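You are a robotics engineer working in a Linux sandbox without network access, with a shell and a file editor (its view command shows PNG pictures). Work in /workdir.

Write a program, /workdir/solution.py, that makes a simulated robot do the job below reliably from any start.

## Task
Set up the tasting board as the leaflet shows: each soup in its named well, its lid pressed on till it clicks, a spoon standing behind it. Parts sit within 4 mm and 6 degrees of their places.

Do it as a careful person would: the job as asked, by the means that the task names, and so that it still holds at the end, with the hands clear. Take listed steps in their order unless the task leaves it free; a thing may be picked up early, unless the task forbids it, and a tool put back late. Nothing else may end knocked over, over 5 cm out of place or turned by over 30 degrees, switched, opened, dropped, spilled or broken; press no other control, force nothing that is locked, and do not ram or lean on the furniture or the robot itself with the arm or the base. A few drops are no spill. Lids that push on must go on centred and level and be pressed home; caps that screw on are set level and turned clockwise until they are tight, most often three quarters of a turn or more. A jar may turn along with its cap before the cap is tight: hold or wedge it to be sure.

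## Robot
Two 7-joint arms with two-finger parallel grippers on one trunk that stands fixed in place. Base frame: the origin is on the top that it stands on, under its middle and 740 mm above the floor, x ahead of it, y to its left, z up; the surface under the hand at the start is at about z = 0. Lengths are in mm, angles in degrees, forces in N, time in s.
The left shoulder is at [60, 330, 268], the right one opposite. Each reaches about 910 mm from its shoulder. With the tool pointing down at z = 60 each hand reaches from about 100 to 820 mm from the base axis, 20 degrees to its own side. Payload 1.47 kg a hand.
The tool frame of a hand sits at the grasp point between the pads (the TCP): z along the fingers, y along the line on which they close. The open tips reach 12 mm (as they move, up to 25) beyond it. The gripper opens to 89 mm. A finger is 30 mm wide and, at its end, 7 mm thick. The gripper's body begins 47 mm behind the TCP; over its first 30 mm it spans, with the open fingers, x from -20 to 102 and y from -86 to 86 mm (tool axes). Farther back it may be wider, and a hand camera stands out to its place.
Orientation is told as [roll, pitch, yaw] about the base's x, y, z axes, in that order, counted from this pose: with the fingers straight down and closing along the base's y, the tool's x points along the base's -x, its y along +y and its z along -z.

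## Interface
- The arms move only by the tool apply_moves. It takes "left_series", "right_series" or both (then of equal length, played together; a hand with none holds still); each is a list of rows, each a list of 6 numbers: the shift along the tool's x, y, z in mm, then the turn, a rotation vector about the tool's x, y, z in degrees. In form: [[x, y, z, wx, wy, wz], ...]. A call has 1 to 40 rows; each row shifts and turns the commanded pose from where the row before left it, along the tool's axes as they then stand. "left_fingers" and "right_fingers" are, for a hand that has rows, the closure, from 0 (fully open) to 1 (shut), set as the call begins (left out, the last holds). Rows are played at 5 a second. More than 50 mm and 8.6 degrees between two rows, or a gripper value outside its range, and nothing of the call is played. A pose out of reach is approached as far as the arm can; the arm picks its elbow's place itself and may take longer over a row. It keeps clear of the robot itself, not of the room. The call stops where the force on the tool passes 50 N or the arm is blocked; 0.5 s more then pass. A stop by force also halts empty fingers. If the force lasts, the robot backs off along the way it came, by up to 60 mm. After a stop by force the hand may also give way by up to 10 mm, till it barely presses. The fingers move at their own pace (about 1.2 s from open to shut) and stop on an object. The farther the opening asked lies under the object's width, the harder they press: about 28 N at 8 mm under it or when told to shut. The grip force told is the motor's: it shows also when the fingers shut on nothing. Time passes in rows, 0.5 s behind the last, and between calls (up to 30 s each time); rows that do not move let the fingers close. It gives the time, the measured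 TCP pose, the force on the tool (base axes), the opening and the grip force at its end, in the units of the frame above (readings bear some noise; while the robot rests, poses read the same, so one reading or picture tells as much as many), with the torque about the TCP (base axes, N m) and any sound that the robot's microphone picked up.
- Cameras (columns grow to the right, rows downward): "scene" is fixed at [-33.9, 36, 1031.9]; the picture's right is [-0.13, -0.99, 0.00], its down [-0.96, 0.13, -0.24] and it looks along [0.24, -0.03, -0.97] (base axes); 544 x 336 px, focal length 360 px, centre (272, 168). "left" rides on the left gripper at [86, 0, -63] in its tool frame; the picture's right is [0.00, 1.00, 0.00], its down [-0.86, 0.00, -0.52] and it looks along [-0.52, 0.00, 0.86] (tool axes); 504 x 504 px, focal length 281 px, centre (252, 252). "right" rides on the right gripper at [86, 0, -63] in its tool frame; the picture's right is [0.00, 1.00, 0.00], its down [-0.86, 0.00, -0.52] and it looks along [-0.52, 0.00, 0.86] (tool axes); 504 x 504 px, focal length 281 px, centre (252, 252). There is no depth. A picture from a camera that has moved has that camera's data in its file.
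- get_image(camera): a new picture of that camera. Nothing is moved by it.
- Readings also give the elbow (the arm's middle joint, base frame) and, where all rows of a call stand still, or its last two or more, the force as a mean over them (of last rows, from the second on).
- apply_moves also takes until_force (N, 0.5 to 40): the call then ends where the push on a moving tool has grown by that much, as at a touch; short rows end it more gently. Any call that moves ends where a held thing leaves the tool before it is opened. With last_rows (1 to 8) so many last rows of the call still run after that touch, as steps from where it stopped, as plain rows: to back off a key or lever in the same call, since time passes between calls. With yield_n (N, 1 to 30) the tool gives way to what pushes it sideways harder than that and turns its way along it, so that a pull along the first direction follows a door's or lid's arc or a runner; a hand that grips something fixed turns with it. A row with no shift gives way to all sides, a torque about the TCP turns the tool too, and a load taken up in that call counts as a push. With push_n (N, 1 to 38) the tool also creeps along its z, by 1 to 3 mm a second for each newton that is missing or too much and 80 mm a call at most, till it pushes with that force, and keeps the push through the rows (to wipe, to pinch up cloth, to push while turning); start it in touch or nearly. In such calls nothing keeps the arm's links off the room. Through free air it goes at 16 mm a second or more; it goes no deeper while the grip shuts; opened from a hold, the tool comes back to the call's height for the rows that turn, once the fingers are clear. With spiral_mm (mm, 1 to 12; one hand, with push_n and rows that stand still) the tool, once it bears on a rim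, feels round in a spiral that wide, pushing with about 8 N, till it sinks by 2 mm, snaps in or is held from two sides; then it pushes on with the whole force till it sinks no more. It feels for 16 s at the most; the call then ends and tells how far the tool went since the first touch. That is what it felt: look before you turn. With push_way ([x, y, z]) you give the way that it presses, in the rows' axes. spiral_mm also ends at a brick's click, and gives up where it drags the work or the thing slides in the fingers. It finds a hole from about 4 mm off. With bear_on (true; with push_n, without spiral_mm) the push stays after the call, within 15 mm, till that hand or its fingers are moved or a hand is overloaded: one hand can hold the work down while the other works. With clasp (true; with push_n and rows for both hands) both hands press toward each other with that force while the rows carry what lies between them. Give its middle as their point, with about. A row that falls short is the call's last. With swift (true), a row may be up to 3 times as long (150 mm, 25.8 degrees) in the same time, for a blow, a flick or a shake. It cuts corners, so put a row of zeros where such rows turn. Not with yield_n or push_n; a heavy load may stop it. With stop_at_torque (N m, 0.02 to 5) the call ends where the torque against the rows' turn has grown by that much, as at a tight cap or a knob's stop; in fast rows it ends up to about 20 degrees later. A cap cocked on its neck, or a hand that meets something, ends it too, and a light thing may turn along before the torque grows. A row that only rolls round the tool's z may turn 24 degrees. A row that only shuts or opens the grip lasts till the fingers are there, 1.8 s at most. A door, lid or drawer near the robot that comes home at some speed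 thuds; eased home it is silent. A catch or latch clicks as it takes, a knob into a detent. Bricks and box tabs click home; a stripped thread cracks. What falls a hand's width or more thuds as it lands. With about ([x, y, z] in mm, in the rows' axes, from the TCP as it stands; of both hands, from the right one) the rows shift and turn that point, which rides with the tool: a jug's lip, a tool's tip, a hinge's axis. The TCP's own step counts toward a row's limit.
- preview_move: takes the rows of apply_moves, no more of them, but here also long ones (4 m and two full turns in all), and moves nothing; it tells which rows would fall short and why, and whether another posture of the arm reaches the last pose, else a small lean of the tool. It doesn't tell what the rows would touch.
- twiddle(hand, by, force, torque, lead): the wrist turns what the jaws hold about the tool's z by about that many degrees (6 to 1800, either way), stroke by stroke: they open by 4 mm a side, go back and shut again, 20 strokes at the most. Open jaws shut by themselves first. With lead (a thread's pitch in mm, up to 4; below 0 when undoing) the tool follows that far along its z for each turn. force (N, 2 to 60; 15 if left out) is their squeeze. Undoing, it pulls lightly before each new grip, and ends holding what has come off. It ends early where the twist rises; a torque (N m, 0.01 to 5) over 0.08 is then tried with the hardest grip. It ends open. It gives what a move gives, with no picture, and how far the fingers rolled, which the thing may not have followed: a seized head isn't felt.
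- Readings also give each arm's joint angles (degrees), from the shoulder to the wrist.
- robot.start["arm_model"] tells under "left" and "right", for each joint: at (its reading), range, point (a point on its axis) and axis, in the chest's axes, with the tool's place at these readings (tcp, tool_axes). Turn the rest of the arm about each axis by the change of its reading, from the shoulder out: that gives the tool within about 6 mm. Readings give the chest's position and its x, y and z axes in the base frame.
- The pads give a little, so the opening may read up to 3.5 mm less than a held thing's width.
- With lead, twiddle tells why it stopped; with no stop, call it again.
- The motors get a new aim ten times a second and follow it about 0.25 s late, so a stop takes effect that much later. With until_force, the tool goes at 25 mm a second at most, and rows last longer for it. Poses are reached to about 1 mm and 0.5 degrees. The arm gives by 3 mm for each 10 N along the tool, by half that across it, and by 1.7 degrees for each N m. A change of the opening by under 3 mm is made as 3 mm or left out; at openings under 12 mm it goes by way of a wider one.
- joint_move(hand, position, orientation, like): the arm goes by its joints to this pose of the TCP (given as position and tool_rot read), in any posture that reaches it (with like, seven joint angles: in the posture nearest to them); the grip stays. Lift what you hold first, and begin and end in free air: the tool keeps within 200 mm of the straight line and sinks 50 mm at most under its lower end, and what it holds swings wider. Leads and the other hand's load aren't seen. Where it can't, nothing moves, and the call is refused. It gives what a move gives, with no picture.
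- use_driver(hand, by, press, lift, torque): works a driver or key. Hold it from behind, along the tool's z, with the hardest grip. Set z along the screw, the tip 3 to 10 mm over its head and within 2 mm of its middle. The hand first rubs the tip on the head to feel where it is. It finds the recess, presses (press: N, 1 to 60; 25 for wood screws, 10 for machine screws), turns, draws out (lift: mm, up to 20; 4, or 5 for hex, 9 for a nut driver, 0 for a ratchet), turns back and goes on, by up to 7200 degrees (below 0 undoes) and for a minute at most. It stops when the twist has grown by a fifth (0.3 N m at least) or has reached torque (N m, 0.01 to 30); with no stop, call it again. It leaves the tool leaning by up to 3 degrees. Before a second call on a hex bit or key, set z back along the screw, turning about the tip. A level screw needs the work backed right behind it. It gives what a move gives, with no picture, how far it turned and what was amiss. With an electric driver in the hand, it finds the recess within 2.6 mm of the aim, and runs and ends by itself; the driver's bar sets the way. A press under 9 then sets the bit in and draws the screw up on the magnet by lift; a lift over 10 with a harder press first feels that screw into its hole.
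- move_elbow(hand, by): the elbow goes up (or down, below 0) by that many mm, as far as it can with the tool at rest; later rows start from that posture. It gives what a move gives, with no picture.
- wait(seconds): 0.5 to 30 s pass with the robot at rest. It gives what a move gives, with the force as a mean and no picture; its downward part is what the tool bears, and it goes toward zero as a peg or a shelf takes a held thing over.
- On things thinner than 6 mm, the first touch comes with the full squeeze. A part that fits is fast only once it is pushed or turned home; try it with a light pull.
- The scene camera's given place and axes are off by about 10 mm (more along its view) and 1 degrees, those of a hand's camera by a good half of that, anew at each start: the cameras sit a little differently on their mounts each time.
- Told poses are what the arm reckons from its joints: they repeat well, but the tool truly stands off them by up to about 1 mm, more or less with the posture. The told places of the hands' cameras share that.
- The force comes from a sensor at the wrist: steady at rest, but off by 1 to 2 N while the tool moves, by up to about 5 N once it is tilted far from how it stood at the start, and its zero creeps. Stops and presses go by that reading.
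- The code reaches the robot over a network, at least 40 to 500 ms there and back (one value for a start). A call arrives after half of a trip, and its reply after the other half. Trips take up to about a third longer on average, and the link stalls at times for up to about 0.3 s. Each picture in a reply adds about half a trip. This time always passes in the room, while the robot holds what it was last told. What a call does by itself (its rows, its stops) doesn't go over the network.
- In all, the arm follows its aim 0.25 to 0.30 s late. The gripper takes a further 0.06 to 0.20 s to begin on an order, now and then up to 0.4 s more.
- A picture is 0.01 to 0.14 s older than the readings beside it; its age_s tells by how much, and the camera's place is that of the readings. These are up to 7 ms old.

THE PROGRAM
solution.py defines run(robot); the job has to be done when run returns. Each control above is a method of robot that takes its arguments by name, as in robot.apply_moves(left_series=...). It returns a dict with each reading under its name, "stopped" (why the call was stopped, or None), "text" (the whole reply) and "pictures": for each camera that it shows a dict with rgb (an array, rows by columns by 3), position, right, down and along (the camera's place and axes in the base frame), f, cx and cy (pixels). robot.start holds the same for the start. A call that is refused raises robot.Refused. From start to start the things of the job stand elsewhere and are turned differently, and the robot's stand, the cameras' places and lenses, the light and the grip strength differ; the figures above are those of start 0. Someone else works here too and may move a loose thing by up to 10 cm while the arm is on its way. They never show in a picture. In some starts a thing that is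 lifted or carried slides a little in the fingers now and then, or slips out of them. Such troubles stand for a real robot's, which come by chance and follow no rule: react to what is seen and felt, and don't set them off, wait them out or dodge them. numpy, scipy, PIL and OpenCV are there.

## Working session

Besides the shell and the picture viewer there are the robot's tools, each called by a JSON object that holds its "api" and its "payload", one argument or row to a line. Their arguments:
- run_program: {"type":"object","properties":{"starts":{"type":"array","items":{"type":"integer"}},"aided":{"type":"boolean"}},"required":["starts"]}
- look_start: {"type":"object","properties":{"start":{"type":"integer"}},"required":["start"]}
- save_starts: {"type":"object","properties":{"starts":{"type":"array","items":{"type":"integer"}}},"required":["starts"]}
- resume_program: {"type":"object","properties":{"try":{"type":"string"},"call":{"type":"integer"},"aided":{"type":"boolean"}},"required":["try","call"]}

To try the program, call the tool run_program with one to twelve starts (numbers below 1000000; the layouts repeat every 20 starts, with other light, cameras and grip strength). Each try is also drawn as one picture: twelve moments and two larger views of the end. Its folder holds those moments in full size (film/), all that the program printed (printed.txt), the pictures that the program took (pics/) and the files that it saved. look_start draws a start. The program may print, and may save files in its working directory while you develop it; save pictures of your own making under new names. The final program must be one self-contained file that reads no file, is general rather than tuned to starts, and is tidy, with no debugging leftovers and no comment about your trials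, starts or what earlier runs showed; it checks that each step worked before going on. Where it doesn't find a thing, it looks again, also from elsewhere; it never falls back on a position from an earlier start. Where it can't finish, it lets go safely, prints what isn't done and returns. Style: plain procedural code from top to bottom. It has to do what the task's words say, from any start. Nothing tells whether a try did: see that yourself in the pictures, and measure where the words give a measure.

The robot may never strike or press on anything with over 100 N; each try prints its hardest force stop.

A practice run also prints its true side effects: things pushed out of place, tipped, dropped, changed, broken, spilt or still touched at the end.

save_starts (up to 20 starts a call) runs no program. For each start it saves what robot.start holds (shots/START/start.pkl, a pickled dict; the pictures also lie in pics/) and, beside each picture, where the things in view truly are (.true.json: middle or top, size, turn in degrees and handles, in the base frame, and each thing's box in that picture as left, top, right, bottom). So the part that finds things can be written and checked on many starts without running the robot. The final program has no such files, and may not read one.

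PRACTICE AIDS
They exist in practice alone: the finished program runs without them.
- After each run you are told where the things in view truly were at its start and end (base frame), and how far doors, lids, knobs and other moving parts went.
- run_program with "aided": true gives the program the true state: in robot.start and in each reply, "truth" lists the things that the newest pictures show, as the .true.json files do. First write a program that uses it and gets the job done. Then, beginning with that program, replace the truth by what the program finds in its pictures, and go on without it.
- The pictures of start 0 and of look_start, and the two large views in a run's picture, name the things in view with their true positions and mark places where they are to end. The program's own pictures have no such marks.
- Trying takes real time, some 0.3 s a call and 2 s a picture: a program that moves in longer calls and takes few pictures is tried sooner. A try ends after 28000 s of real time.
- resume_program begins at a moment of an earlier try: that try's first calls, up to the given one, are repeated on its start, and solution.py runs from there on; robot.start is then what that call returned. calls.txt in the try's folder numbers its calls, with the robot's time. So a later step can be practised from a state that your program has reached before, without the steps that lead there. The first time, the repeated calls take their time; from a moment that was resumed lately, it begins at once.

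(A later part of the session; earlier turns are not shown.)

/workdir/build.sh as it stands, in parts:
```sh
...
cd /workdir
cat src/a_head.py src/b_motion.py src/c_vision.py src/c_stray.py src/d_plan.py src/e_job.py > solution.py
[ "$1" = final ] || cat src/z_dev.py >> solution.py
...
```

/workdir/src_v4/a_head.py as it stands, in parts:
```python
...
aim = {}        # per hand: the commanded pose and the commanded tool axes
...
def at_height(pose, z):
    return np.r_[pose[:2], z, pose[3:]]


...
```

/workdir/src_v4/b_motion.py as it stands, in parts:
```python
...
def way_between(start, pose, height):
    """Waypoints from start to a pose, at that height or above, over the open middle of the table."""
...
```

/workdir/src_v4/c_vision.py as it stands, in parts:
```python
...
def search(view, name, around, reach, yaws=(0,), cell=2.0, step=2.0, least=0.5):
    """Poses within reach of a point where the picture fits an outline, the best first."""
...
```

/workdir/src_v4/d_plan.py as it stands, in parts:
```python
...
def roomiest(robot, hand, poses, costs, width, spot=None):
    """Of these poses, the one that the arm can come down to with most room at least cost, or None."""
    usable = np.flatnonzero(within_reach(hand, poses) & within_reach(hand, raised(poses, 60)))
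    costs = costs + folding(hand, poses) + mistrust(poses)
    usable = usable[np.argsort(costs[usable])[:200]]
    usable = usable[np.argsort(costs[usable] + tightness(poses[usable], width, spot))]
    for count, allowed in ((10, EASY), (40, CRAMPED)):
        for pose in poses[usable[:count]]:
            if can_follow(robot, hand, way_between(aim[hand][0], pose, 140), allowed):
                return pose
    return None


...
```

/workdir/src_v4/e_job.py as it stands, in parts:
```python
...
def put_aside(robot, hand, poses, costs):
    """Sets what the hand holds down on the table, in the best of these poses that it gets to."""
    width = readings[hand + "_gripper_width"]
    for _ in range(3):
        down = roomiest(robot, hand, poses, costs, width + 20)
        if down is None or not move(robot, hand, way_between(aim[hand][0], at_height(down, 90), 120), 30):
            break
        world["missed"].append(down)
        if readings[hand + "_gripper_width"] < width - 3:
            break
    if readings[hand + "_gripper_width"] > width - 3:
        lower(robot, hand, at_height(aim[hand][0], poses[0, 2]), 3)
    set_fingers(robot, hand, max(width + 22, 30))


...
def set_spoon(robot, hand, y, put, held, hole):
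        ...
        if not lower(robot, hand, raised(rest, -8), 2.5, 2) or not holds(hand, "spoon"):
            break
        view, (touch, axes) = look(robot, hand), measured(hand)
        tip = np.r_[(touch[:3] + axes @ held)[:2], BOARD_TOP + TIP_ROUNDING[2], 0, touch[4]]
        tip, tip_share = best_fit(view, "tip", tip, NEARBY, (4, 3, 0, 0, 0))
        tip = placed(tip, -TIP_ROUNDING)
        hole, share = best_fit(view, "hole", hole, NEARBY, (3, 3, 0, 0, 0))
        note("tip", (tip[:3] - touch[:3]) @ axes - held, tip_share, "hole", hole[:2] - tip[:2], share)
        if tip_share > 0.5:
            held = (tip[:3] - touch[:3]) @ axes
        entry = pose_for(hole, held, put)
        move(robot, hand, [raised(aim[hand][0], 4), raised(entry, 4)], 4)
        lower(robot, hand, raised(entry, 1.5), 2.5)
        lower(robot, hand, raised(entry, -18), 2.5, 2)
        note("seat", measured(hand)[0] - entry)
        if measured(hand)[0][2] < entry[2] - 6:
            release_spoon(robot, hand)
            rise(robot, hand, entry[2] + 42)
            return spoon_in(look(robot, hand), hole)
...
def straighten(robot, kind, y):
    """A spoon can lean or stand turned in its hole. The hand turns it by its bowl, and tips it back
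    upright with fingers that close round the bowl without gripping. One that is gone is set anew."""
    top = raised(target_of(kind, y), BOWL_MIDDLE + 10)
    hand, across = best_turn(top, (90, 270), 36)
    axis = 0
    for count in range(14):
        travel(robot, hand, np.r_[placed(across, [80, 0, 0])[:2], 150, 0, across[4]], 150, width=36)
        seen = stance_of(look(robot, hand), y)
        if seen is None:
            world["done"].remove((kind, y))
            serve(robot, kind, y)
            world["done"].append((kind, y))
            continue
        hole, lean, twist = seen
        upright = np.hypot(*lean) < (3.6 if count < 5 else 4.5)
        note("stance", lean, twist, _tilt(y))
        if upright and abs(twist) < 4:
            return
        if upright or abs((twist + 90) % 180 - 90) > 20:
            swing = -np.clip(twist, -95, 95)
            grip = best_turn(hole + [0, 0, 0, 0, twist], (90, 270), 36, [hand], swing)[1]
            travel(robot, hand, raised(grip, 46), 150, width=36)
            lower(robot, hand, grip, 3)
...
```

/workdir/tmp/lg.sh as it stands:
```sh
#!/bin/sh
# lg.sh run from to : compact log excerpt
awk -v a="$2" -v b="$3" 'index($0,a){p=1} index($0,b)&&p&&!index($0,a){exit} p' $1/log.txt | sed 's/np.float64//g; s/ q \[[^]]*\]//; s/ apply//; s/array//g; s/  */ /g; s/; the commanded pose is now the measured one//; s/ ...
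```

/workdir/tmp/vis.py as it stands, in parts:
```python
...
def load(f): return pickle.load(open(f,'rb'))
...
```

View /workdir/runs/036_start11/film.png

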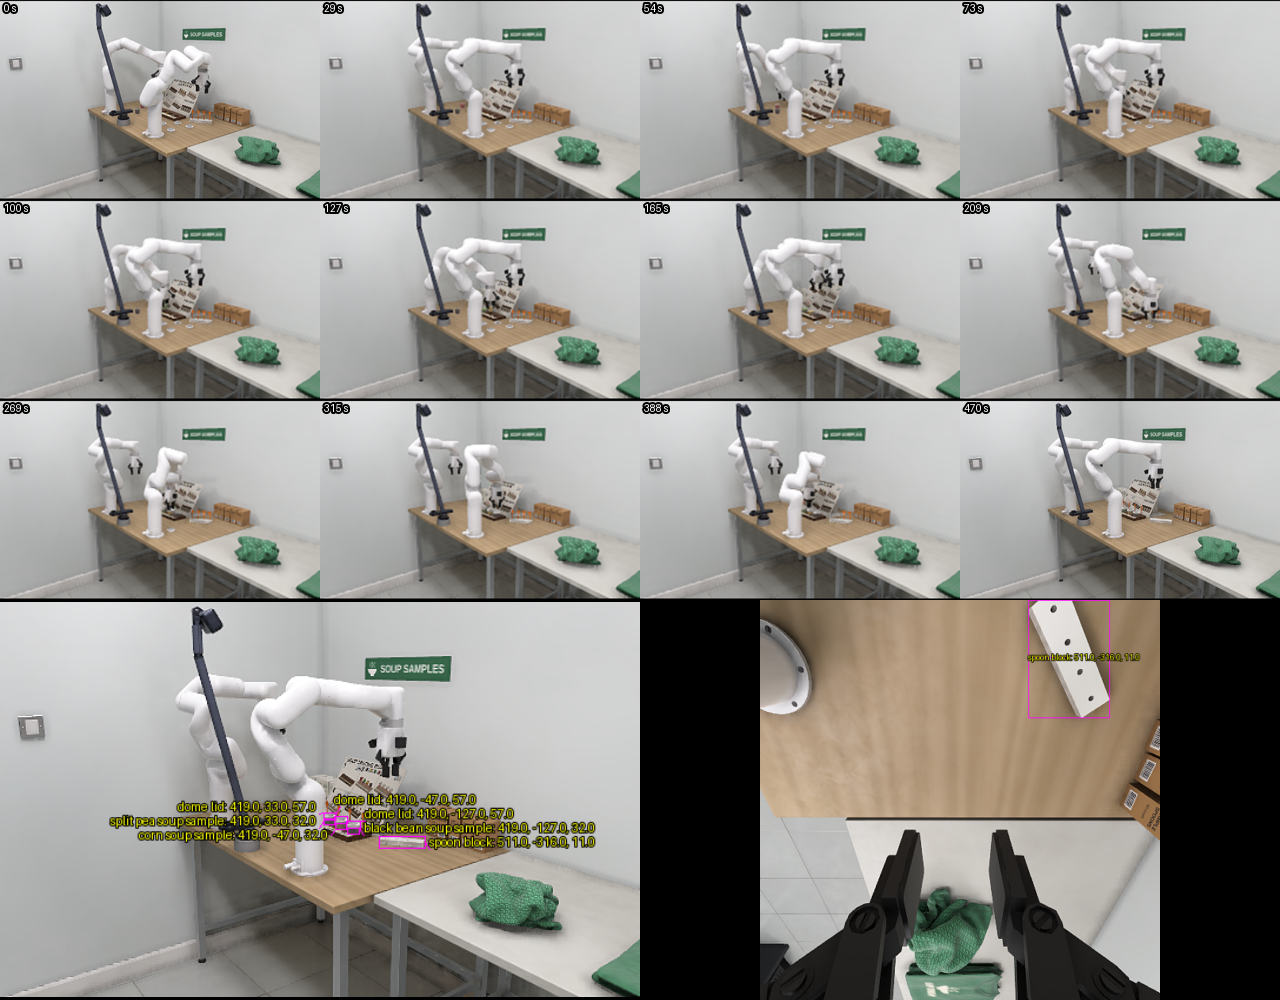

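```bash
cd /workdir && sh tmp/lg.sh runs/036_start7 "== serve spoon 40" "== hunt" 230; echo; sh tmp/lg.sh runs/036_start2 "== set_spoon right -40" "== serve" 200;  sh tmp/lg.sh runs/036_start2 "== straighten spoon -40" "== straighten spoon -120" 170
```

```text
== serve spoon 40
== fetch spoon 40
 # choose_grip spoon -> ('right', ([ 506.8, -253.4, 6. , 0. , 5.4]), ([ 506.8, -253.4, 79. , 0. , -84.6]), ([468.1, 32.2, 82. , 0. , -89.9])) cpu 0.13
229 r {'right': 0.66} [506.7, -253.2, 133.5] [-0.1, 0.1, -84.6] F [-0.7, -0.1, -0.1] w 30.0 t 407.1 
230 r PIC spoon d[1.3, -0.8, -81.5] z[6.0, 97.0] yaw-85.0 tilt0
 # sight spoon 40 -> [ 506.8 -253.4 6.1 0. 5.4] cpu 0.01
231 r [506.3, -252.5, 113.3] [0.0, 0.1, -84.6] F [-0.3, 0.1, 0.1] w 30.0 t 409.4 
232 r PIC spoon d[1.7, -1.5, -61.3] z[6.0, 97.0] yaw-85.0 tilt0
 # sight spoon 40 -> [ 506.6 -253.6 6. 0. 5.4] cpu 0.01
233 r {'until_force': 4} [506.4, -253.8, 88.1] [0.0, 0.1, -84.6] F [-0.6, 0.1, 0.1] w 30.0 t 412.2 
234 r {'until_force': 4} [506.7, -253.9, 78.3] [0.0, 0.1, -84.7] F [-0.3, 0.0, 0.1] w 30.0 t 413.8 
235 r {'right': 1.0} [506.8, -253.9, 78.3] [0.0, 0.1, -84.7] F [-0.2, 0.3, 0.1] w 6.0 t 415.7 
== deliver right spoon 40
237 r [507.1, -253.8, 103.5] [0.0, 0.1, -84.7] F [-0.5, -0.1, 0.0] w 6.0 t 418.4 
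238 r [468.0, 32.3, 119.3] [0.1, 0.3, -89.7] F [1.1, 0.4, 0.1] w 4.8 t 423.9 
239 r PIC spoon d[9.0, -3.3, -60.3] z[14.0, 104.0] yaw-90.0 tilt13
 # mark [-1.3 0.2 0. 0. 0. ] 1.0
== set_spoon right 40
240 r [458.3, 32.5, 117.1] [0.2, 0.2, -89.8] F [2.0, -0.3, 0.6] w 5.6 t 425.8 
241 r {'until_force': 2.5} [457.3, 32.9, 102.6] [-0.1, 0.3, -89.8] F [-0.2, 0.2, 2.6] w 4.8 t 427.8 ['TOUCH']
242 r PIC spoon d[18.7, -3.9, -60.6] z[-1.0, 84.0] yaw-91.0 tilt26
 # tip [1. 0. 7.7] 0.0 hole [ 9.5 -2. ] 1.0
243 r [458.8, 33.8, 106.9] [-0.1, 0.2, -89.7] F [-0.3, 0.9, 2.5] w 1.6 t 430.1 ['stopped in row 4 (right hand): the force on the tool passed its limit at 50 N (the readings are from after the stop)']
244 r {'until_force': 2.5} [462.2, 32.0, 108.4] [-0.1, 0.3, -89.8] F [-0.6, 0.1, 2.2] w 1.2 t 431.5 ['TOUCH']
245 r {'until_force': 2.5} [462.5, 32.7, 108.8] [-0.1, 0.3, -89.8] F [-0.2, 0.4, 2.2] w 1.2 t 432.7 ['TOUCH']
 # seat [-4.2 0.5 13.9 0.3 0.1]
246 r [461.8, 31.8, 116.3] [-0.1, 0.2, -89.8] F [0.3, 0.0, 0.2] w 0.8 t 433.8 
247 r [455.8, 31.9, 116.3] [-0.1, 0.3, -89.8] F [0.5, -0.2, 0.1] w 0.8 t 434.9 
248 r {'until_force': 2.5} [456.0, 32.4, 106.1] [-0.2, 0.3, -89.8] F [0.1, -0.3, 0.3] w 0.0 t 436.8 ['TOUCH']
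249 r {'right': 0.66} [456.6, 31.4, 105.7] [-0.1, 0.3, -89.8] F [-0.3, 0.2, 0.0] w 30.0 t 438.3 
250 r [456.1, 31.6, 179.7] [-0.1, 0.3, -89.7] F [-0.6, 0.2, -0.1] w 30.0 t 440.2 

== set_spoon right -40
327 r [409.0, 1.9, 116.3] [-0.1, 0.0, -89.6] F [0.7, -0.1, 0.4] w 6.0 t 497.5 
328 r {'until_force': 2.5} [408.7, 1.1, 97.0] [-0.1, 0.0, -89.6] F [0.6, 0.0, 0.3] w 6.0 t 499.1 
329 r {'until_force': 2.5} [409.0, 0.4, 95.0] [-0.1, 0.0, -89.6] F [0.6, -0.1, 0.5] w 6.0 t 500.6 ['TOUCH']
330 r PIC spoon d[0.0, 1.6, -26.0] z[23.0, 114.0] yaw-89.0 tilt1
 # tip [-0.2 -0.7 -0. ] 1.0 hole [9.6 0.3] 1.0
331 r [419.6, 2.0, 99.3] [-0.1, 0.0, -89.7] F [0.5, -0.2, 0.2] w 6.0 t 502.4 
332 r {'until_force': 2.5} [418.2, 0.4, 96.8] [-0.1, 0.0, -89.6] F [0.6, -0.2, 0.2] w 6.0 t 503.3 
333 r {'until_force': 2.5} [418.1, 0.9, 86.4] [-0.2, -0.1, -89.6] F [0.7, 0.2, 0.1] w 6.0 t 504.4 
334 r {'until_force': 2.5} [418.3, 1.0, 80.8] [-0.1, 0.0, -89.6] F [0.9, 0.0, 0.7] w 6.0 t 506.2 ['TOUCH']
 # seat [ -0.1 0.3 -14.2 -0. 0.2]
335 r {'right': 0.9} [418.3, 1.0, 80.8] [-0.1, 0.0, -89.9] F [0.4, -0.3, 0.3] w 8.1 t 508.1 
336 r {'right': 0.71} [418.2, 1.0, 80.7] [-0.1, 0.0, -89.9] F [0.4, -0.2, 0.3] w 26.0 t 509.6 
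337 r [418.0, 0.4, 137.6] [-0.1, 0.0, -89.9] F [0.7, 0.0, 0.0] w 26.0 t 511.1 
338 r PIC spoon d[5.0, -0.4, -83.6] z[8.0, 101.0] yaw-90.0 tilt8
== straighten spoon -40
377 r {'right': 0.59} [418.5, -77.3, 150.0] [-0.1, 0.1, -89.8] F [0.6, 0.0, 0.1] w 36.1 t 565.9 
378 r PIC spoon d[-0.5, -0.7, -95.0] z[9.0, 100.0] yaw-89.0 tilt0
 # stance [ 7.1 -3.2] -1.48 ['T8 Y0[4.0, -2.0]']
379 r {'right': 0.48} [418.0, 2.5, 130.9] [-0.1, 0.2, 0.0] F [0.6, -0.1, -0.6] w 46.0 t 570.2 
380 r {'until_force': 3} [417.5, 2.5, 105.2] [0.0, 0.2, 0.0] F [0.4, -0.1, -0.1] w 46.0 t 572.1 
381 r {'until_force': 3} [417.6, 2.4, 94.9] [-0.1, 0.2, 0.0] F [0.4, -0.3, 0.2] w 46.0 t 573.4 
382 r {'right': 0.67} [417.6, 2.4, 94.8] [-0.1, 0.2, 0.0] F [0.3, -0.2, 0.3] w 28.8 t 574.9 
383 r {'right': 0.76} [417.6, 2.3, 94.8] [-0.1, 0.2, 0.0] F [0.4, -0.3, 0.2] w 20.7 t 577.0 
384 r {'right': 0.48} [417.6, 2.3, 94.8] [-0.1, 0.2, 0.0] F [0.4, -0.3, 0.3] w 46.0 t 578.2 
385 r [418.2, 2.4, 150.8] [0.0, 0.2, 0.0] F [0.4, -0.1, 0.3] w 46.0 t 579.7 
386 r {'right': 0.59} [419.4, -77.0, 150.2] [0.1, 0.1, -89.8] F [0.7, -0.1, 0.2] w 36.1 t 583.2 
387 r PIC spoon d[-1.4, -1.0, -95.2] z[9.0, 100.0] yaw-89.0 tilt0
 # stance [6.9 0.1] -1.27 ['T7 Y0[4.0, 0.0]']
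388 r {'right': 0.59} [415.9, 1.7, 131.3] [0.1, 0.0, -89.7] F [0.1, -0.1, 0.0] w 36.1 t 585.5 
389 r {'until_force': 3} [416.4, 1.6, 105.2] [0.1, 0.1, -89.7] F [0.6, 0.3, 0.3] w 36.1 t 587.5 
390 r {'until_force': 3} [417.1, 1.6, 95.3] [0.1, 0.1, -89.7] F [0.6, -0.1, 0.5] w 36.1 t 588.8 
391 r {'right': 0.83} [417.1, 1.4, 95.1] [0.1, 0.1, -89.7] F [0.5, 0.0, 0.5] w 14.7 t 590.0 
392 r {'right': 0.92} [417.1, 1.4, 95.1] [0.1, 0.1, -89.7] F [0.5, -0.1, 0.5] w 6.0 t 592.1 
393 r {'right': 0.59} [417.0, 1.6, 96.0] [0.1, 0.1, -89.7] F [0.5, 0.1, 0.3] w 36.1 t 593.5 
394 r [416.5, 1.2, 150.6] [0.1, 0.1, -89.7] F [0.7, -0.2, 0.0] w 36.1 t 595.0 
395 r {'right': 0.59} [419.4, -77.0, 150.5] [0.0, 0.1, -89.7] F [0.5, -0.1, 0.4] w 36.1 t 596.6 
396 r PIC spoon d[-1.4, -1.0, -95.5] z[9.0, 100.0] yaw-89.0 tilt0
 # stance [ 0.2 -3.9] -0.55 ['T4 Y-1[-2.0, -2.0]']
397 r {'right': 0.48} [418.7, 3.0, 131.8] [-0.1, 0.2, 0.1] F [0.2, -0.2, 0.1] w 46.0 t 600.7 
398 r {'until_force': 3} [418.0, 2.6, 105.8] [-0.1, 0.2, 0.1] F [0.2, 0.0, 0.0] w 46.0 t 602.5 
399 r {'until_force': 3} [417.9, 2.5, 96.1] [-0.1, 0.2, 0.1] F [0.4, -0.2, 0.2] w 46.0 t 603.8 
400 r {'right': 0.67} [417.8, 2.4, 95.9] [-0.1, 0.2, 0.1] F [0.3, -0.3, 0.2] w 28.8 t 605.1 
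401 r {'right': 0.76} [417.8, 2.4, 95.9] [-0.1, 0.2, 0.1] F [0.2, -0.3, 0.3] w 20.7 t 607.2 
402 r {'right': 0.48} [417.8, 2.4, 95.9] [-0.1, 0.2, 0.1] F [0.3, -0.2, 0.3] w 46.0 t 608.5 
403 r [417.7, 2.2, 151.0] [-0.1, 0.1, 0.1] F [0.1, -0.4, -0.1] w 46.0 t 610.1 
404 r {'right': 0.59} [419.3, -77.2, 150.7] [0.0, 0.1, -90.1] F [0.3, 0.0, 0.2] w 36.1 t 613.6 
405 r PIC spoon d[-1.3, -0.8, -95.7] z[9.0, 100.0] yaw-89.0 tilt0
 # stance [7.1 1. ] -0.9 ['T7 Y0[4.0, 1.0]']
406 r {'right': 0.59} [416.1, 2.1, 132.0] [0.0, 0.1, -89.9] F [0.6, -0.1, 0.4] w 36.1 t 615.7 
407 r {'until_force': 3} [416.4, 0.7, 106.2] [0.1, 0.1, -90.0] F [0.2, -0.2, 0.4] w 36.1 t 617.5 
408 r {'until_force': 3} [416.1, 2.0, 95.5] [0.0, 0.1, -90.0] F [-0.1, -0.3, 0.2] w 36.1 t 618.9 
409 r {'right': 0.83} [416.3, 2.0, 95.7] [0.0, 0.1, -90.0] F [-0.1, -0.2, 0.1] w 14.7 t 620.1 
410 r {'right': 0.92} [416.3, 1.9, 96.6] [0.0, 0.1, -90.0] F [0.0, -0.2, 0.0] w 6.0 t 622.4 
411 r {'right': 0.59} [416.3, 1.8, 96.5] [0.0, 0.1, -90.0] F [-0.1, -0.2, 0.0] w 36.1 t 623.7 
412 r [415.6, 1.5, 150.8] [0.0, 0.1, -90.0] F [0.2, -0.1, 0.1] w 36.1 t 625.2 
413 r {'right': 0.59} [419.5, -77.2, 151.1] [0.0, 0.1, -90.0] F [0.2, -0.1, -0.3] w 36.1 t 626.9 
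414 r PIC spoon d[-1.5, -0.8, -96.1] z[9.0, 100.0] yaw-89.0 tilt0
 # stance [ 7.2 -1.1] -0.19 ['T7 Y1[4.0, 0.0]']
415 r {'right': 0.59} [416.5, 3.0, 132.8] [-0.2, 0.0, -89.9] F [0.4, -0.1, 0.4] w 36.1 t 629.0 
416 r {'until_force': 3} [415.9, 0.7, 106.1] [-0.1, 0.0, -89.9] F [0.3, -0.1, 0.4] w 36.1 t 630.9 
417 r {'until_force': 3} [416.7, 1.7, 96.8] [-0.1, 0.0, -89.9] F [0.4, -0.3, 0.1] w 36.1 t 632.2 
418 r {'right': 0.83} [416.4, 1.6, 96.6] [-0.1, 0.0, -89.9] F [0.3, -0.3, 0.2] w 15.2 t 633.5 
419 r {'right': 0.92} [416.4, 1.6, 96.6] [-0.1, 0.0, -89.9] F [0.3, -0.3, 0.3] w 6.0 t 635.5 
420 r {'right': 0.59} [416.4, 1.6, 96.5] [-0.1, 0.0, -89.9] F [0.3, -0.3, 0.3] w 36.1 t 637.0 
421 r [416.6, 1.5, 151.8] [-0.1, 0.0, -90.0] F [0.0, 0.0, 0.3] w 36.1 t 638.5 
422 r {'right': 0.59} [419.3, -76.5, 151.4] [-0.1, 0.1, -90.0] F [0.4, 0.0, 0.4] w 36.1 t 640.2 
423 r PIC spoon d[-1.3, -1.5, -96.4] z[9.0, 100.0] yaw-89.0 tilt0
 # stance [-0.5 3.9] 0.54 ['T5 Y1[-2.0, 4.0]']
```

```bash
cd /workdir && cat > tmp/s1.py <<'E'
import re,glob,numpy as np
for f in sorted(glob.glob('/workdir/runs/03[3-9]*/log.txt')+glob.glob('/workdir/runs/0[4-9]*/log.txt')):
    seq=[]
    for l in open(f):
        if l.startswith('== straighten') and seq:
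            if len(seq)>1: print(f[14:-8],' > '.join(seq))
            seq=[]
        m=re.search(r"# stance \[\s*(\S+)\s+(\S+?)\s*\] (\S+) \['T(\d+) Y(-?\d+)\[(\S+), (\S+)\]",l)
        if m: seq.append('(%s,%s|%d T%s)'%(m[1],m[2],float(m[3]),m[4]))
    if len(seq)>1: print(f[14:-8],' > '.join(seq))
E
python3 tmp/s1.py; grep -h "# tip" runs/03[0-6]*/log.txt | awk '{for(i=1;i<=NF;i++) if($i=="hole") print $(i-1)}' | sort -n | uniq -c | tr '\n' ' '; grep -c stance runs/02[6-9]*/log.txt; python3 - <<'E'
import json
for t in json.load(open('/workdir/shots/0/pics/000_scene.true.json')) if False else []: pass
E
```

```text
035_start10 (7.1,-6.6|-46 T10) > (1.,-1.|0 T0)
035_start10 (5.6,-6.3|116 T9) > (7.1,-6.5|24 T10) > (3.1,-6.6|2 T7) > (3.4,1.2|3 T3) > (0.9,1.8|3 T2)
035_start10 (-5.9,0.|-50 T7) > (1.9,-6.5|0 T7) > (-5.3,0.9|-1 T6) > (2.6,-0.3|-2 T2)
035_start10 (-4.8,5.7|-50 T9) > (1.3,5.8|-2 T7) > (0.6,-1.1|0 T0)
036_start12 (0.1,4.3|0 T5) > (0.9,0.|0 T0)
036_start2 (0.6,-0.5|7 T0) > (-0.1,-0.5|-1 T1)
036_start2 (7.1,-3.2|-1 T8) > (6.9,0.1|-1 T7) > (0.2,-3.9|0 T4) > (7.1,1.|0 T7) > (7.2,-1.1|0 T7) > (-0.5,3.9|0 T5)
036_start7 (1.8,-5.|137 T7) > (-6.1,7.5|43 T10) > (0.6,6.6|5 T7) > (-2.,7.|7 T7) > (-2.5,-0.1|9 T3) > (0.7,-0.1|0 T0)
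036_start7 (0.3,-0.2|9 T0) > (0.5,-0.6|0 T0)
036_start8 (0.6,5.4|0 T7) > (0.8,-0.8|0 T0)
      4 0.0       1 0.75       4 0.8       1 0.9       4 0.95      41 1.0 runs/026_start15/log.txt:0
runs/027_start15/log.txt:0
runs/028_start15/log.txt:0
runs/029_start15/log.txt:21
```

```bash
cd /workdir && for f in runs/03[0-6]*/log.txt; do awk -v f=$f '/# tip/{t=$0; bad=($0 ~ / 0.0 hole/); if(bad){print f, prev2; print "    ", prev; print "    ", t}} /# seat/{if(bad) print "    ", $0; bad=0} {prev2=prev; prev=$0}' $f; done | sed 's/ q \[[^]]*\]//' | cut -c1-200
```

```text
runs/030_start7/log.txt 4482 r apply {'until_force': 2.5} [457.0, 108.5, 129.5] [-0.1, 0.2, -90.0] F [-1.3, 0.0, 0.6] w 3.6 t 9229.3 ['hardest press of base, trunk or arm so far: 50 N', 'TOUCH']
     4483 r PIC spoon d[0.0, -6.5, -60.5] z[22.0, 115.0] yaw-90.0 tilt6
        # tip [ 0.9  0.  20.2] 0.0 hole [4.2 6.2] 0.3
        # seat [ 2.4  5.1 17.4  0.8  0.3]
runs/030_start7/log.txt 4489 r apply {'until_force': 2.5} [459.9, 115.0, 126.8] [0.9, 0.8, -89.7] F [-1.6, -0.2, 0.9] w 4.0 t 9239.0 ['hardest press of base, trunk or arm so far: 50 N', 'TOUCH']
     4490 r PIC spoon d[-1.9, -12.0, -58.8] z[21.0, 114.0] yaw-89.0 tilt15
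        # tip [ 0.8 -0.3 17.6] 0.0 hole [-0.6  2.6] 0.3
        # seat [ 7.1 10.2 12.2  0.8  0.2]
runs/030_start7/log.txt 4496 r apply {'until_force': 2.5} [465.7, 119.3, 121.0] [1.2, 0.9, -89.8] F [-1.6, -0.3, 0.7] w 4.0 t 9249.1 ['hardest press of base, trunk or arm so far: 50 N', 'TOUCH']
     4497 r PIC spoon d[-0.7, -18.3, -56.0] z[20.0, 110.0] yaw-88.0 tilt25
        # tip [ 0.8 -0.2 11.8] 0.0 hole [-6.8  1.7] 0.35
        # seat [ 9.9 12.2  6.9  0.7  0.1]
runs/036_start7/log.txt 241 r apply {'until_force': 2.5} [457.3, 32.9, 102.6] [-0.1, 0.3, -89.8] F [-0.2, 0.2, 2.6] w 4.8 t 427.8 ['TOUCH']
     242 r PIC spoon d[18.7, -3.9, -60.6] z[-1.0, 84.0] yaw-91.0 tilt26
        # tip [1.  0.  7.7] 0.0 hole [ 9.5 -2. ] 1.0
        # seat [-4.2  0.5 13.9  0.3  0.1]
```

```bash
cd /workdir && sh tmp/lg.sh runs/036_start2 "== serve cup 40" "== serve cup -40" 210 | grep -v -E "^[0-9]+ l (\{'left': 0.0\}|PIC $)" | head -70; echo; sh tmp/lg.sh runs/036_start13 "== serve cup 40" "== hunt" 210 | tail -12;  sh tmp/lg.sh runs/036_start8 "== serve cup 120" "== hunt" 210 | tail -8
```

```text
== serve cup 40
== fetch cup 40
 # choose_grip cup -> ('left', ([151. , 218.2, 44.2, 0. , 0. ]), ([151. , 218.2, 45.2, -24. , 90. ]), ([368.5, 82.6, 54.2, -24. , 90. ])) cpu 0.09
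47 l {'left': 0.21} [150.5, 218.3, 100.9] [0.1, -24.1, 89.7] F [-0.1, 0.1, 0.2] w 70.4 t 69.9 
48 l PIC split d[-0.5, 0.7, -77.9] z[0.0, 45.0] yaw-96.0 tilt0
 # sight cup 40 -> [150.8 218.8 45.2 0. 0. ] cpu 0.24
49 l [150.5, 218.8, 81.7] [0.2, -24.0, 89.7] F [0.0, -0.1, 0.2] w 70.4 t 72.2 
50 l PIC split d[-0.5, 0.2, -58.7] z[0.0, 45.0] yaw-96.0 tilt0
 # sight cup 40 -> [150.6 218.8 45. 0. 0. ] cpu 0.25
51 l {'until_force': 4} [150.7, 218.4, 56.7] [0.2, -24.0, 89.7] F [-0.1, 0.0, 0.2] w 70.4 t 74.5 
52 l {'until_force': 4} [150.8, 219.4, 46.4] [0.2, -24.0, 89.7] F [0.0, -0.3, 0.1] w 70.4 t 75.8 
53 l {'left': 0.48} [150.8, 219.4, 46.6] [0.1, -24.0, 89.7] F [0.0, -0.2, 0.6] w 50.4 t 77.5 
== deliver left cup 40
55 l [150.7, 219.2, 78.2] [0.2, -24.0, 89.7] F [0.1, -0.2, -0.6] w 50.4 t 79.7 
56 l [368.3, 83.9, 93.3] [-0.2, -24.1, 89.9] F [-0.1, 0.0, -0.4] w 50.4 t 84.2 
57 l PIC split d[0.7, -0.9, -23.3] z[47.0, 92.0] yaw-96.0 tilt0
 # held cup [ 0.3 -0.6 0.8] -0.2 0.84
 # mark [-0. -0.1 0.2 0. 0. ] 1.0
58 l [367.8, 82.6, 79.7] [-0.1, -24.1, 90.0] F [-0.6, -0.2, 4.3] w 48.1 t 86.2 
59 l {'until_force': 3} [367.8, 81.4, 81.7] [0.0, -23.9, 89.9] F [-0.4, -0.5, 3.1] w 41.6 t 87.4 ['TOUCH']
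 # seat [-0. -1.6 26.1 0.1 -0.1]
60 l [367.5, 83.1, 91.7] [0.0, -23.9, 89.9] F [-0.2, -0.4, 0.0] w 45.5 t 88.8 
61 l [367.5, 83.2, 91.7] [0.0, -23.9, 89.9] F [0.0, -0.3, 0.0] w 45.5 t 89.7 
62 l {'left': 0.21} [367.5, 83.2, 91.6] [0.0, -23.9, 89.9] F [-0.1, -0.2, 0.0] w 69.7 t 91.2 
63 l [367.6, 83.9, 178.5] [0.0, -23.9, 89.9] F [-0.1, -0.2, 0.0] w 69.7 t 92.9 
== hunt cup 40
65 l PIC split d[-0.2, -1.1, -146.4] z[9.0, 54.0] yaw-108.0 tilt0
67 l PIC split d[0.2, -1.0, -147.2] z[9.0, 54.0] yaw-108.0 tilt0
69 l PIC split d[0.6, -1.3, -146.0] z[9.0, 54.0] yaw-108.0 tilt0
71 l PIC split d[-0.5, -1.5, -146.4] z[9.0, 54.0] yaw-108.0 tilt0
 # located [369.3 82.3 36.5 1.5 -19.1] 0.98
73 l PIC split d[-1.6, -0.9, -101.3] z[9.0, 54.0] yaw-108.0 tilt0
75 l PIC split d[-1.5, -1.0, -101.2] z[9.0, 54.0] yaw-108.0 tilt0
77 l PIC split d[-1.4, -0.5, -101.0] z[9.0, 54.0] yaw-108.0 tilt0
79 l PIC split d[-1.4, -0.6, -101.1] z[9.0, 54.0] yaw-108.0 tilt0
 # located [368.2 83.6 35.6 4.8 -51.6] 0.84
 # TRUE [(([-0.2, -1.6, -3.6]), 0)]
== fetch cup 40
 # choose_grip cup -> ('left', ([369.1, 82.4, 53.5, 0. , -0. ]), ([369.1, 82.4, 54.5, 0. , 105. ]), ([368.5, 82.6, 54.2, 0. , 105. ])) cpu 0.28
81 l {'left': 0.21} [369.2, 82.1, 108.1] [0.0, -0.1, 104.9] F [0.0, -0.3, 0.0] w 69.7 t 128.1 
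82 l PIC split d[-1.2, -0.1, -76.1] z[9.0, 54.0] yaw-108.0 tilt0
 # sight cup 40 -> [368.7 81.7 54. 0. 0. ] cpu 0.22
83 l [369.4, 82.0, 88.2] [-0.1, 0.1, 104.9] F [-0.2, -0.3, 0.3] w 69.7 t 130.0 
84 l PIC split d[-1.4, 0.0, -56.2] z[9.0, 54.0] yaw-108.0 tilt0
 # sight cup 40 -> [368.3 81.5 53.9 0. 0. ] cpu 0.23
85 l {'until_force': 4} [367.8, 81.2, 62.9] [-0.1, 0.1, 104.9] F [-0.3, -0.3, 0.3] w 69.7 t 132.4 
86 l {'until_force': 4} [368.4, 81.8, 53.1] [-0.1, 0.1, 104.9] F [-0.4, -0.3, 0.3] w 69.7 t 133.7 
87 l {'left': 0.48} [368.5, 81.7, 53.3] [-0.1, 0.1, 104.9] F [-0.5, -0.1, 0.6] w 49.7 t 135.0 
== deliver left cup 40
88 l [368.4, 81.3, 88.2] [-0.1, 0.1, 104.9] F [-0.3, -0.3, -0.5] w 49.7 t 136.7 
89 l [367.9, 83.2, 88.8] [-0.1, 0.1, 104.9] F [-0.4, -0.2, -0.4] w 49.7 t 137.6 
90 l PIC split d[0.1, -0.2, -21.8] z[44.0, 90.0] yaw-108.0 tilt0
 # held cup [-0.3 -0.3 0.9] -0.21 0.95
 # mark [-0.4 -0.2 0.6 0. 0. ] 1.0
91 l [368.4, 81.6, 76.4] [0.0, 0.1, 104.9] F [-0.4, -0.1, 1.7] w 46.5 t 140.0 ['stopped in row 2 (left hand): the held thing left the tool']
92 l {'until_force': 3} [368.6, 81.3, 76.6] [0.0, 0.1, 104.9] F [-0.5, -0.1, 1.9] w 46.5 t 141.1 ['TOUCH']
 # seat [ 0.8 -1. 22.7 0.1 -0.1]
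93 l [368.6, 81.4, 91.4] [-0.2, 0.2, 104.9] F [-0.3, -0.2, 0.1] w 46.5 t 142.2 
94 l [368.6, 82.4, 91.0] [-0.1, 0.2, 104.9] F [-0.4, -0.2, 0.1] w 46.5 t 143.0 
95 l {'left': 0.21} [368.6, 82.5, 91.0] [-0.1, 0.2, 104.9] F [-0.3, -0.2, 0.2] w 70.4 t 144.3 
96 l [368.1, 82.5, 179.7] [-0.1, 0.2, 104.9] F [-0.6, -0.2, -0.2] w 70.4 t 146.0 
== hunt cup 40
98 l PIC split d[-0.3, -0.7, -147.8] z[9.0, 54.0] yaw-108.0 tilt0
100 l PIC split d[-0.5, -0.7, -148.0] z[9.0, 54.0] yaw-108.0 tilt0
102 l PIC split d[-0.2, -1.0, -147.6] z[9.0, 54.0] yaw-108.0 tilt0
104 l PIC split d[-0.5, -0.5, -147.6] z[9.0, 54.0] yaw-108.0 tilt0
 # located [369.4 83.3 36.3 1. -25. ] 0.99
106 l PIC split d[-1.9, -1.4, -102.4] z[9.0, 54.0] yaw-108.0 tilt0
108 l PIC split d[-2.0, -1.6, -102.9] z[9.0, 54.0] yaw-108.0 tilt0
110 l PIC split d[-1.5, -1.2, -102.8] z[9.0, 54.0] yaw-108.0 tilt0

 # sight cup 40 -> [424. 492.3 44.5 0. 0. ] cpu 0.19
50 l [424.0, 493.5, 80.9] [-0.1, 0.0, 135.1] F [0.0, 0.0, -0.2] w 69.9 t 84.3 
51 l PIC split d[1.0, -0.5, -57.9] z[0.0, 45.0] yaw21.0 tilt0
 # sight cup 40 -> [424.2 492.3 44.6 0. 0. ] cpu 0.2
52 l {'until_force': 4} [424.4, 492.3, 55.4] [-0.1, 0.0, 135.1] F [-0.3, 0.2, -0.1] w 69.9 t 86.6 
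53 l {'until_force': 4} [423.6, 492.2, 45.3] [-0.1, 0.0, 135.1] F [0.4, 0.3, 0.4] w 69.9 t 88.0 
54 l {'left': 0.48} [423.8, 492.0, 45.6] [-0.1, 0.0, 135.0] F [0.0, 0.1, 0.2] w 50.4 t 89.7 
== deliver left cup 40
56 l [424.2, 491.9, 76.5] [-0.1, 0.0, 135.1] F [0.1, 0.3, -0.9] w 50.4 t 92.0 
57 l [384.4, 427.1, 76.4] [-0.3, -0.1, 135.1] F [-0.1, -0.6, 0.3] w 45.6 t 93.6 ['stopped in row 6 (left hand): the held thing left the tool']
58 l {'left': 0.21} [384.5, 426.9, 76.4] [-0.3, 0.0, 135.0] F [0.4, 0.1, 0.0] w 70.5 t 95.0 
59 l [384.4, 426.9, 180.1] [-0.3, 0.0, 135.1] F [0.3, -0.1, 0.0] w 70.5 t 97.0 
 # sight cup 120 -> [219.8 147.6 45.3 0. 0. ] cpu 0.2
33 l {'until_force': 4} [219.3, 148.0, 55.0] [0.0, 0.0, 135.0] F [-0.1, -0.2, 0.0] w 69.8 t 57.0 
34 l {'until_force': 4} [220.3, 147.4, 45.6] [0.0, 0.0, 135.0] F [-0.1, -0.2, 0.1] w 69.8 t 58.4 
35 l {'left': 0.48} [220.3, 147.3, 45.8] [0.0, 0.1, 135.0] F [0.1, -0.3, 0.4] w 49.9 t 60.7 
== deliver left cup 120
37 l [220.4, 147.3, 75.9] [0.1, -0.1, 135.1] F [0.3, -0.2, 0.2] w 46.0 t 62.7 ['stopped in row 5 (left hand): the held thing left the tool']
38 l {'left': 0.21} [220.5, 147.3, 75.8] [0.1, -0.1, 135.1] F [-0.1, -0.2, 0.2] w 69.8 t 64.2 
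39 l [220.3, 147.2, 180.0] [0.1, -0.1, 135.1] F [0.3, -0.6, 0.2] w 69.8 t 66.3 
```

```bash
cd /workdir && python3 - <<'E'
import sys
sys.path.insert(0,'tmp'); from ed import *
sub('e_job.py','''        if tip_share > 0.5:
            held = (tip[:3] - touch[:3]) @ axes
''','''        if tip_share < 0.5:
            break
        held = (tip[:3] - touch[:3]) @ axes
''')
sub('e_job.py','way_between(aim[hand][0], at_height(down, 90), 120), 30)','way_between(aim[hand][0], at_height(down, 115), 170), 30)')
sub('d_plan.py','way_between(aim[hand][0], pose, 140), allowed)','way_between(aim[hand][0], pose, 170), allowed)')
sub('e_job.py','(3.6 if count < 5 else 4.5)','3.2 + 0.1 * count')
sub('e_job.py','for count in range(14):','for count in range(16):')
E
./build.sh
```

```text
1500 solution.py
```

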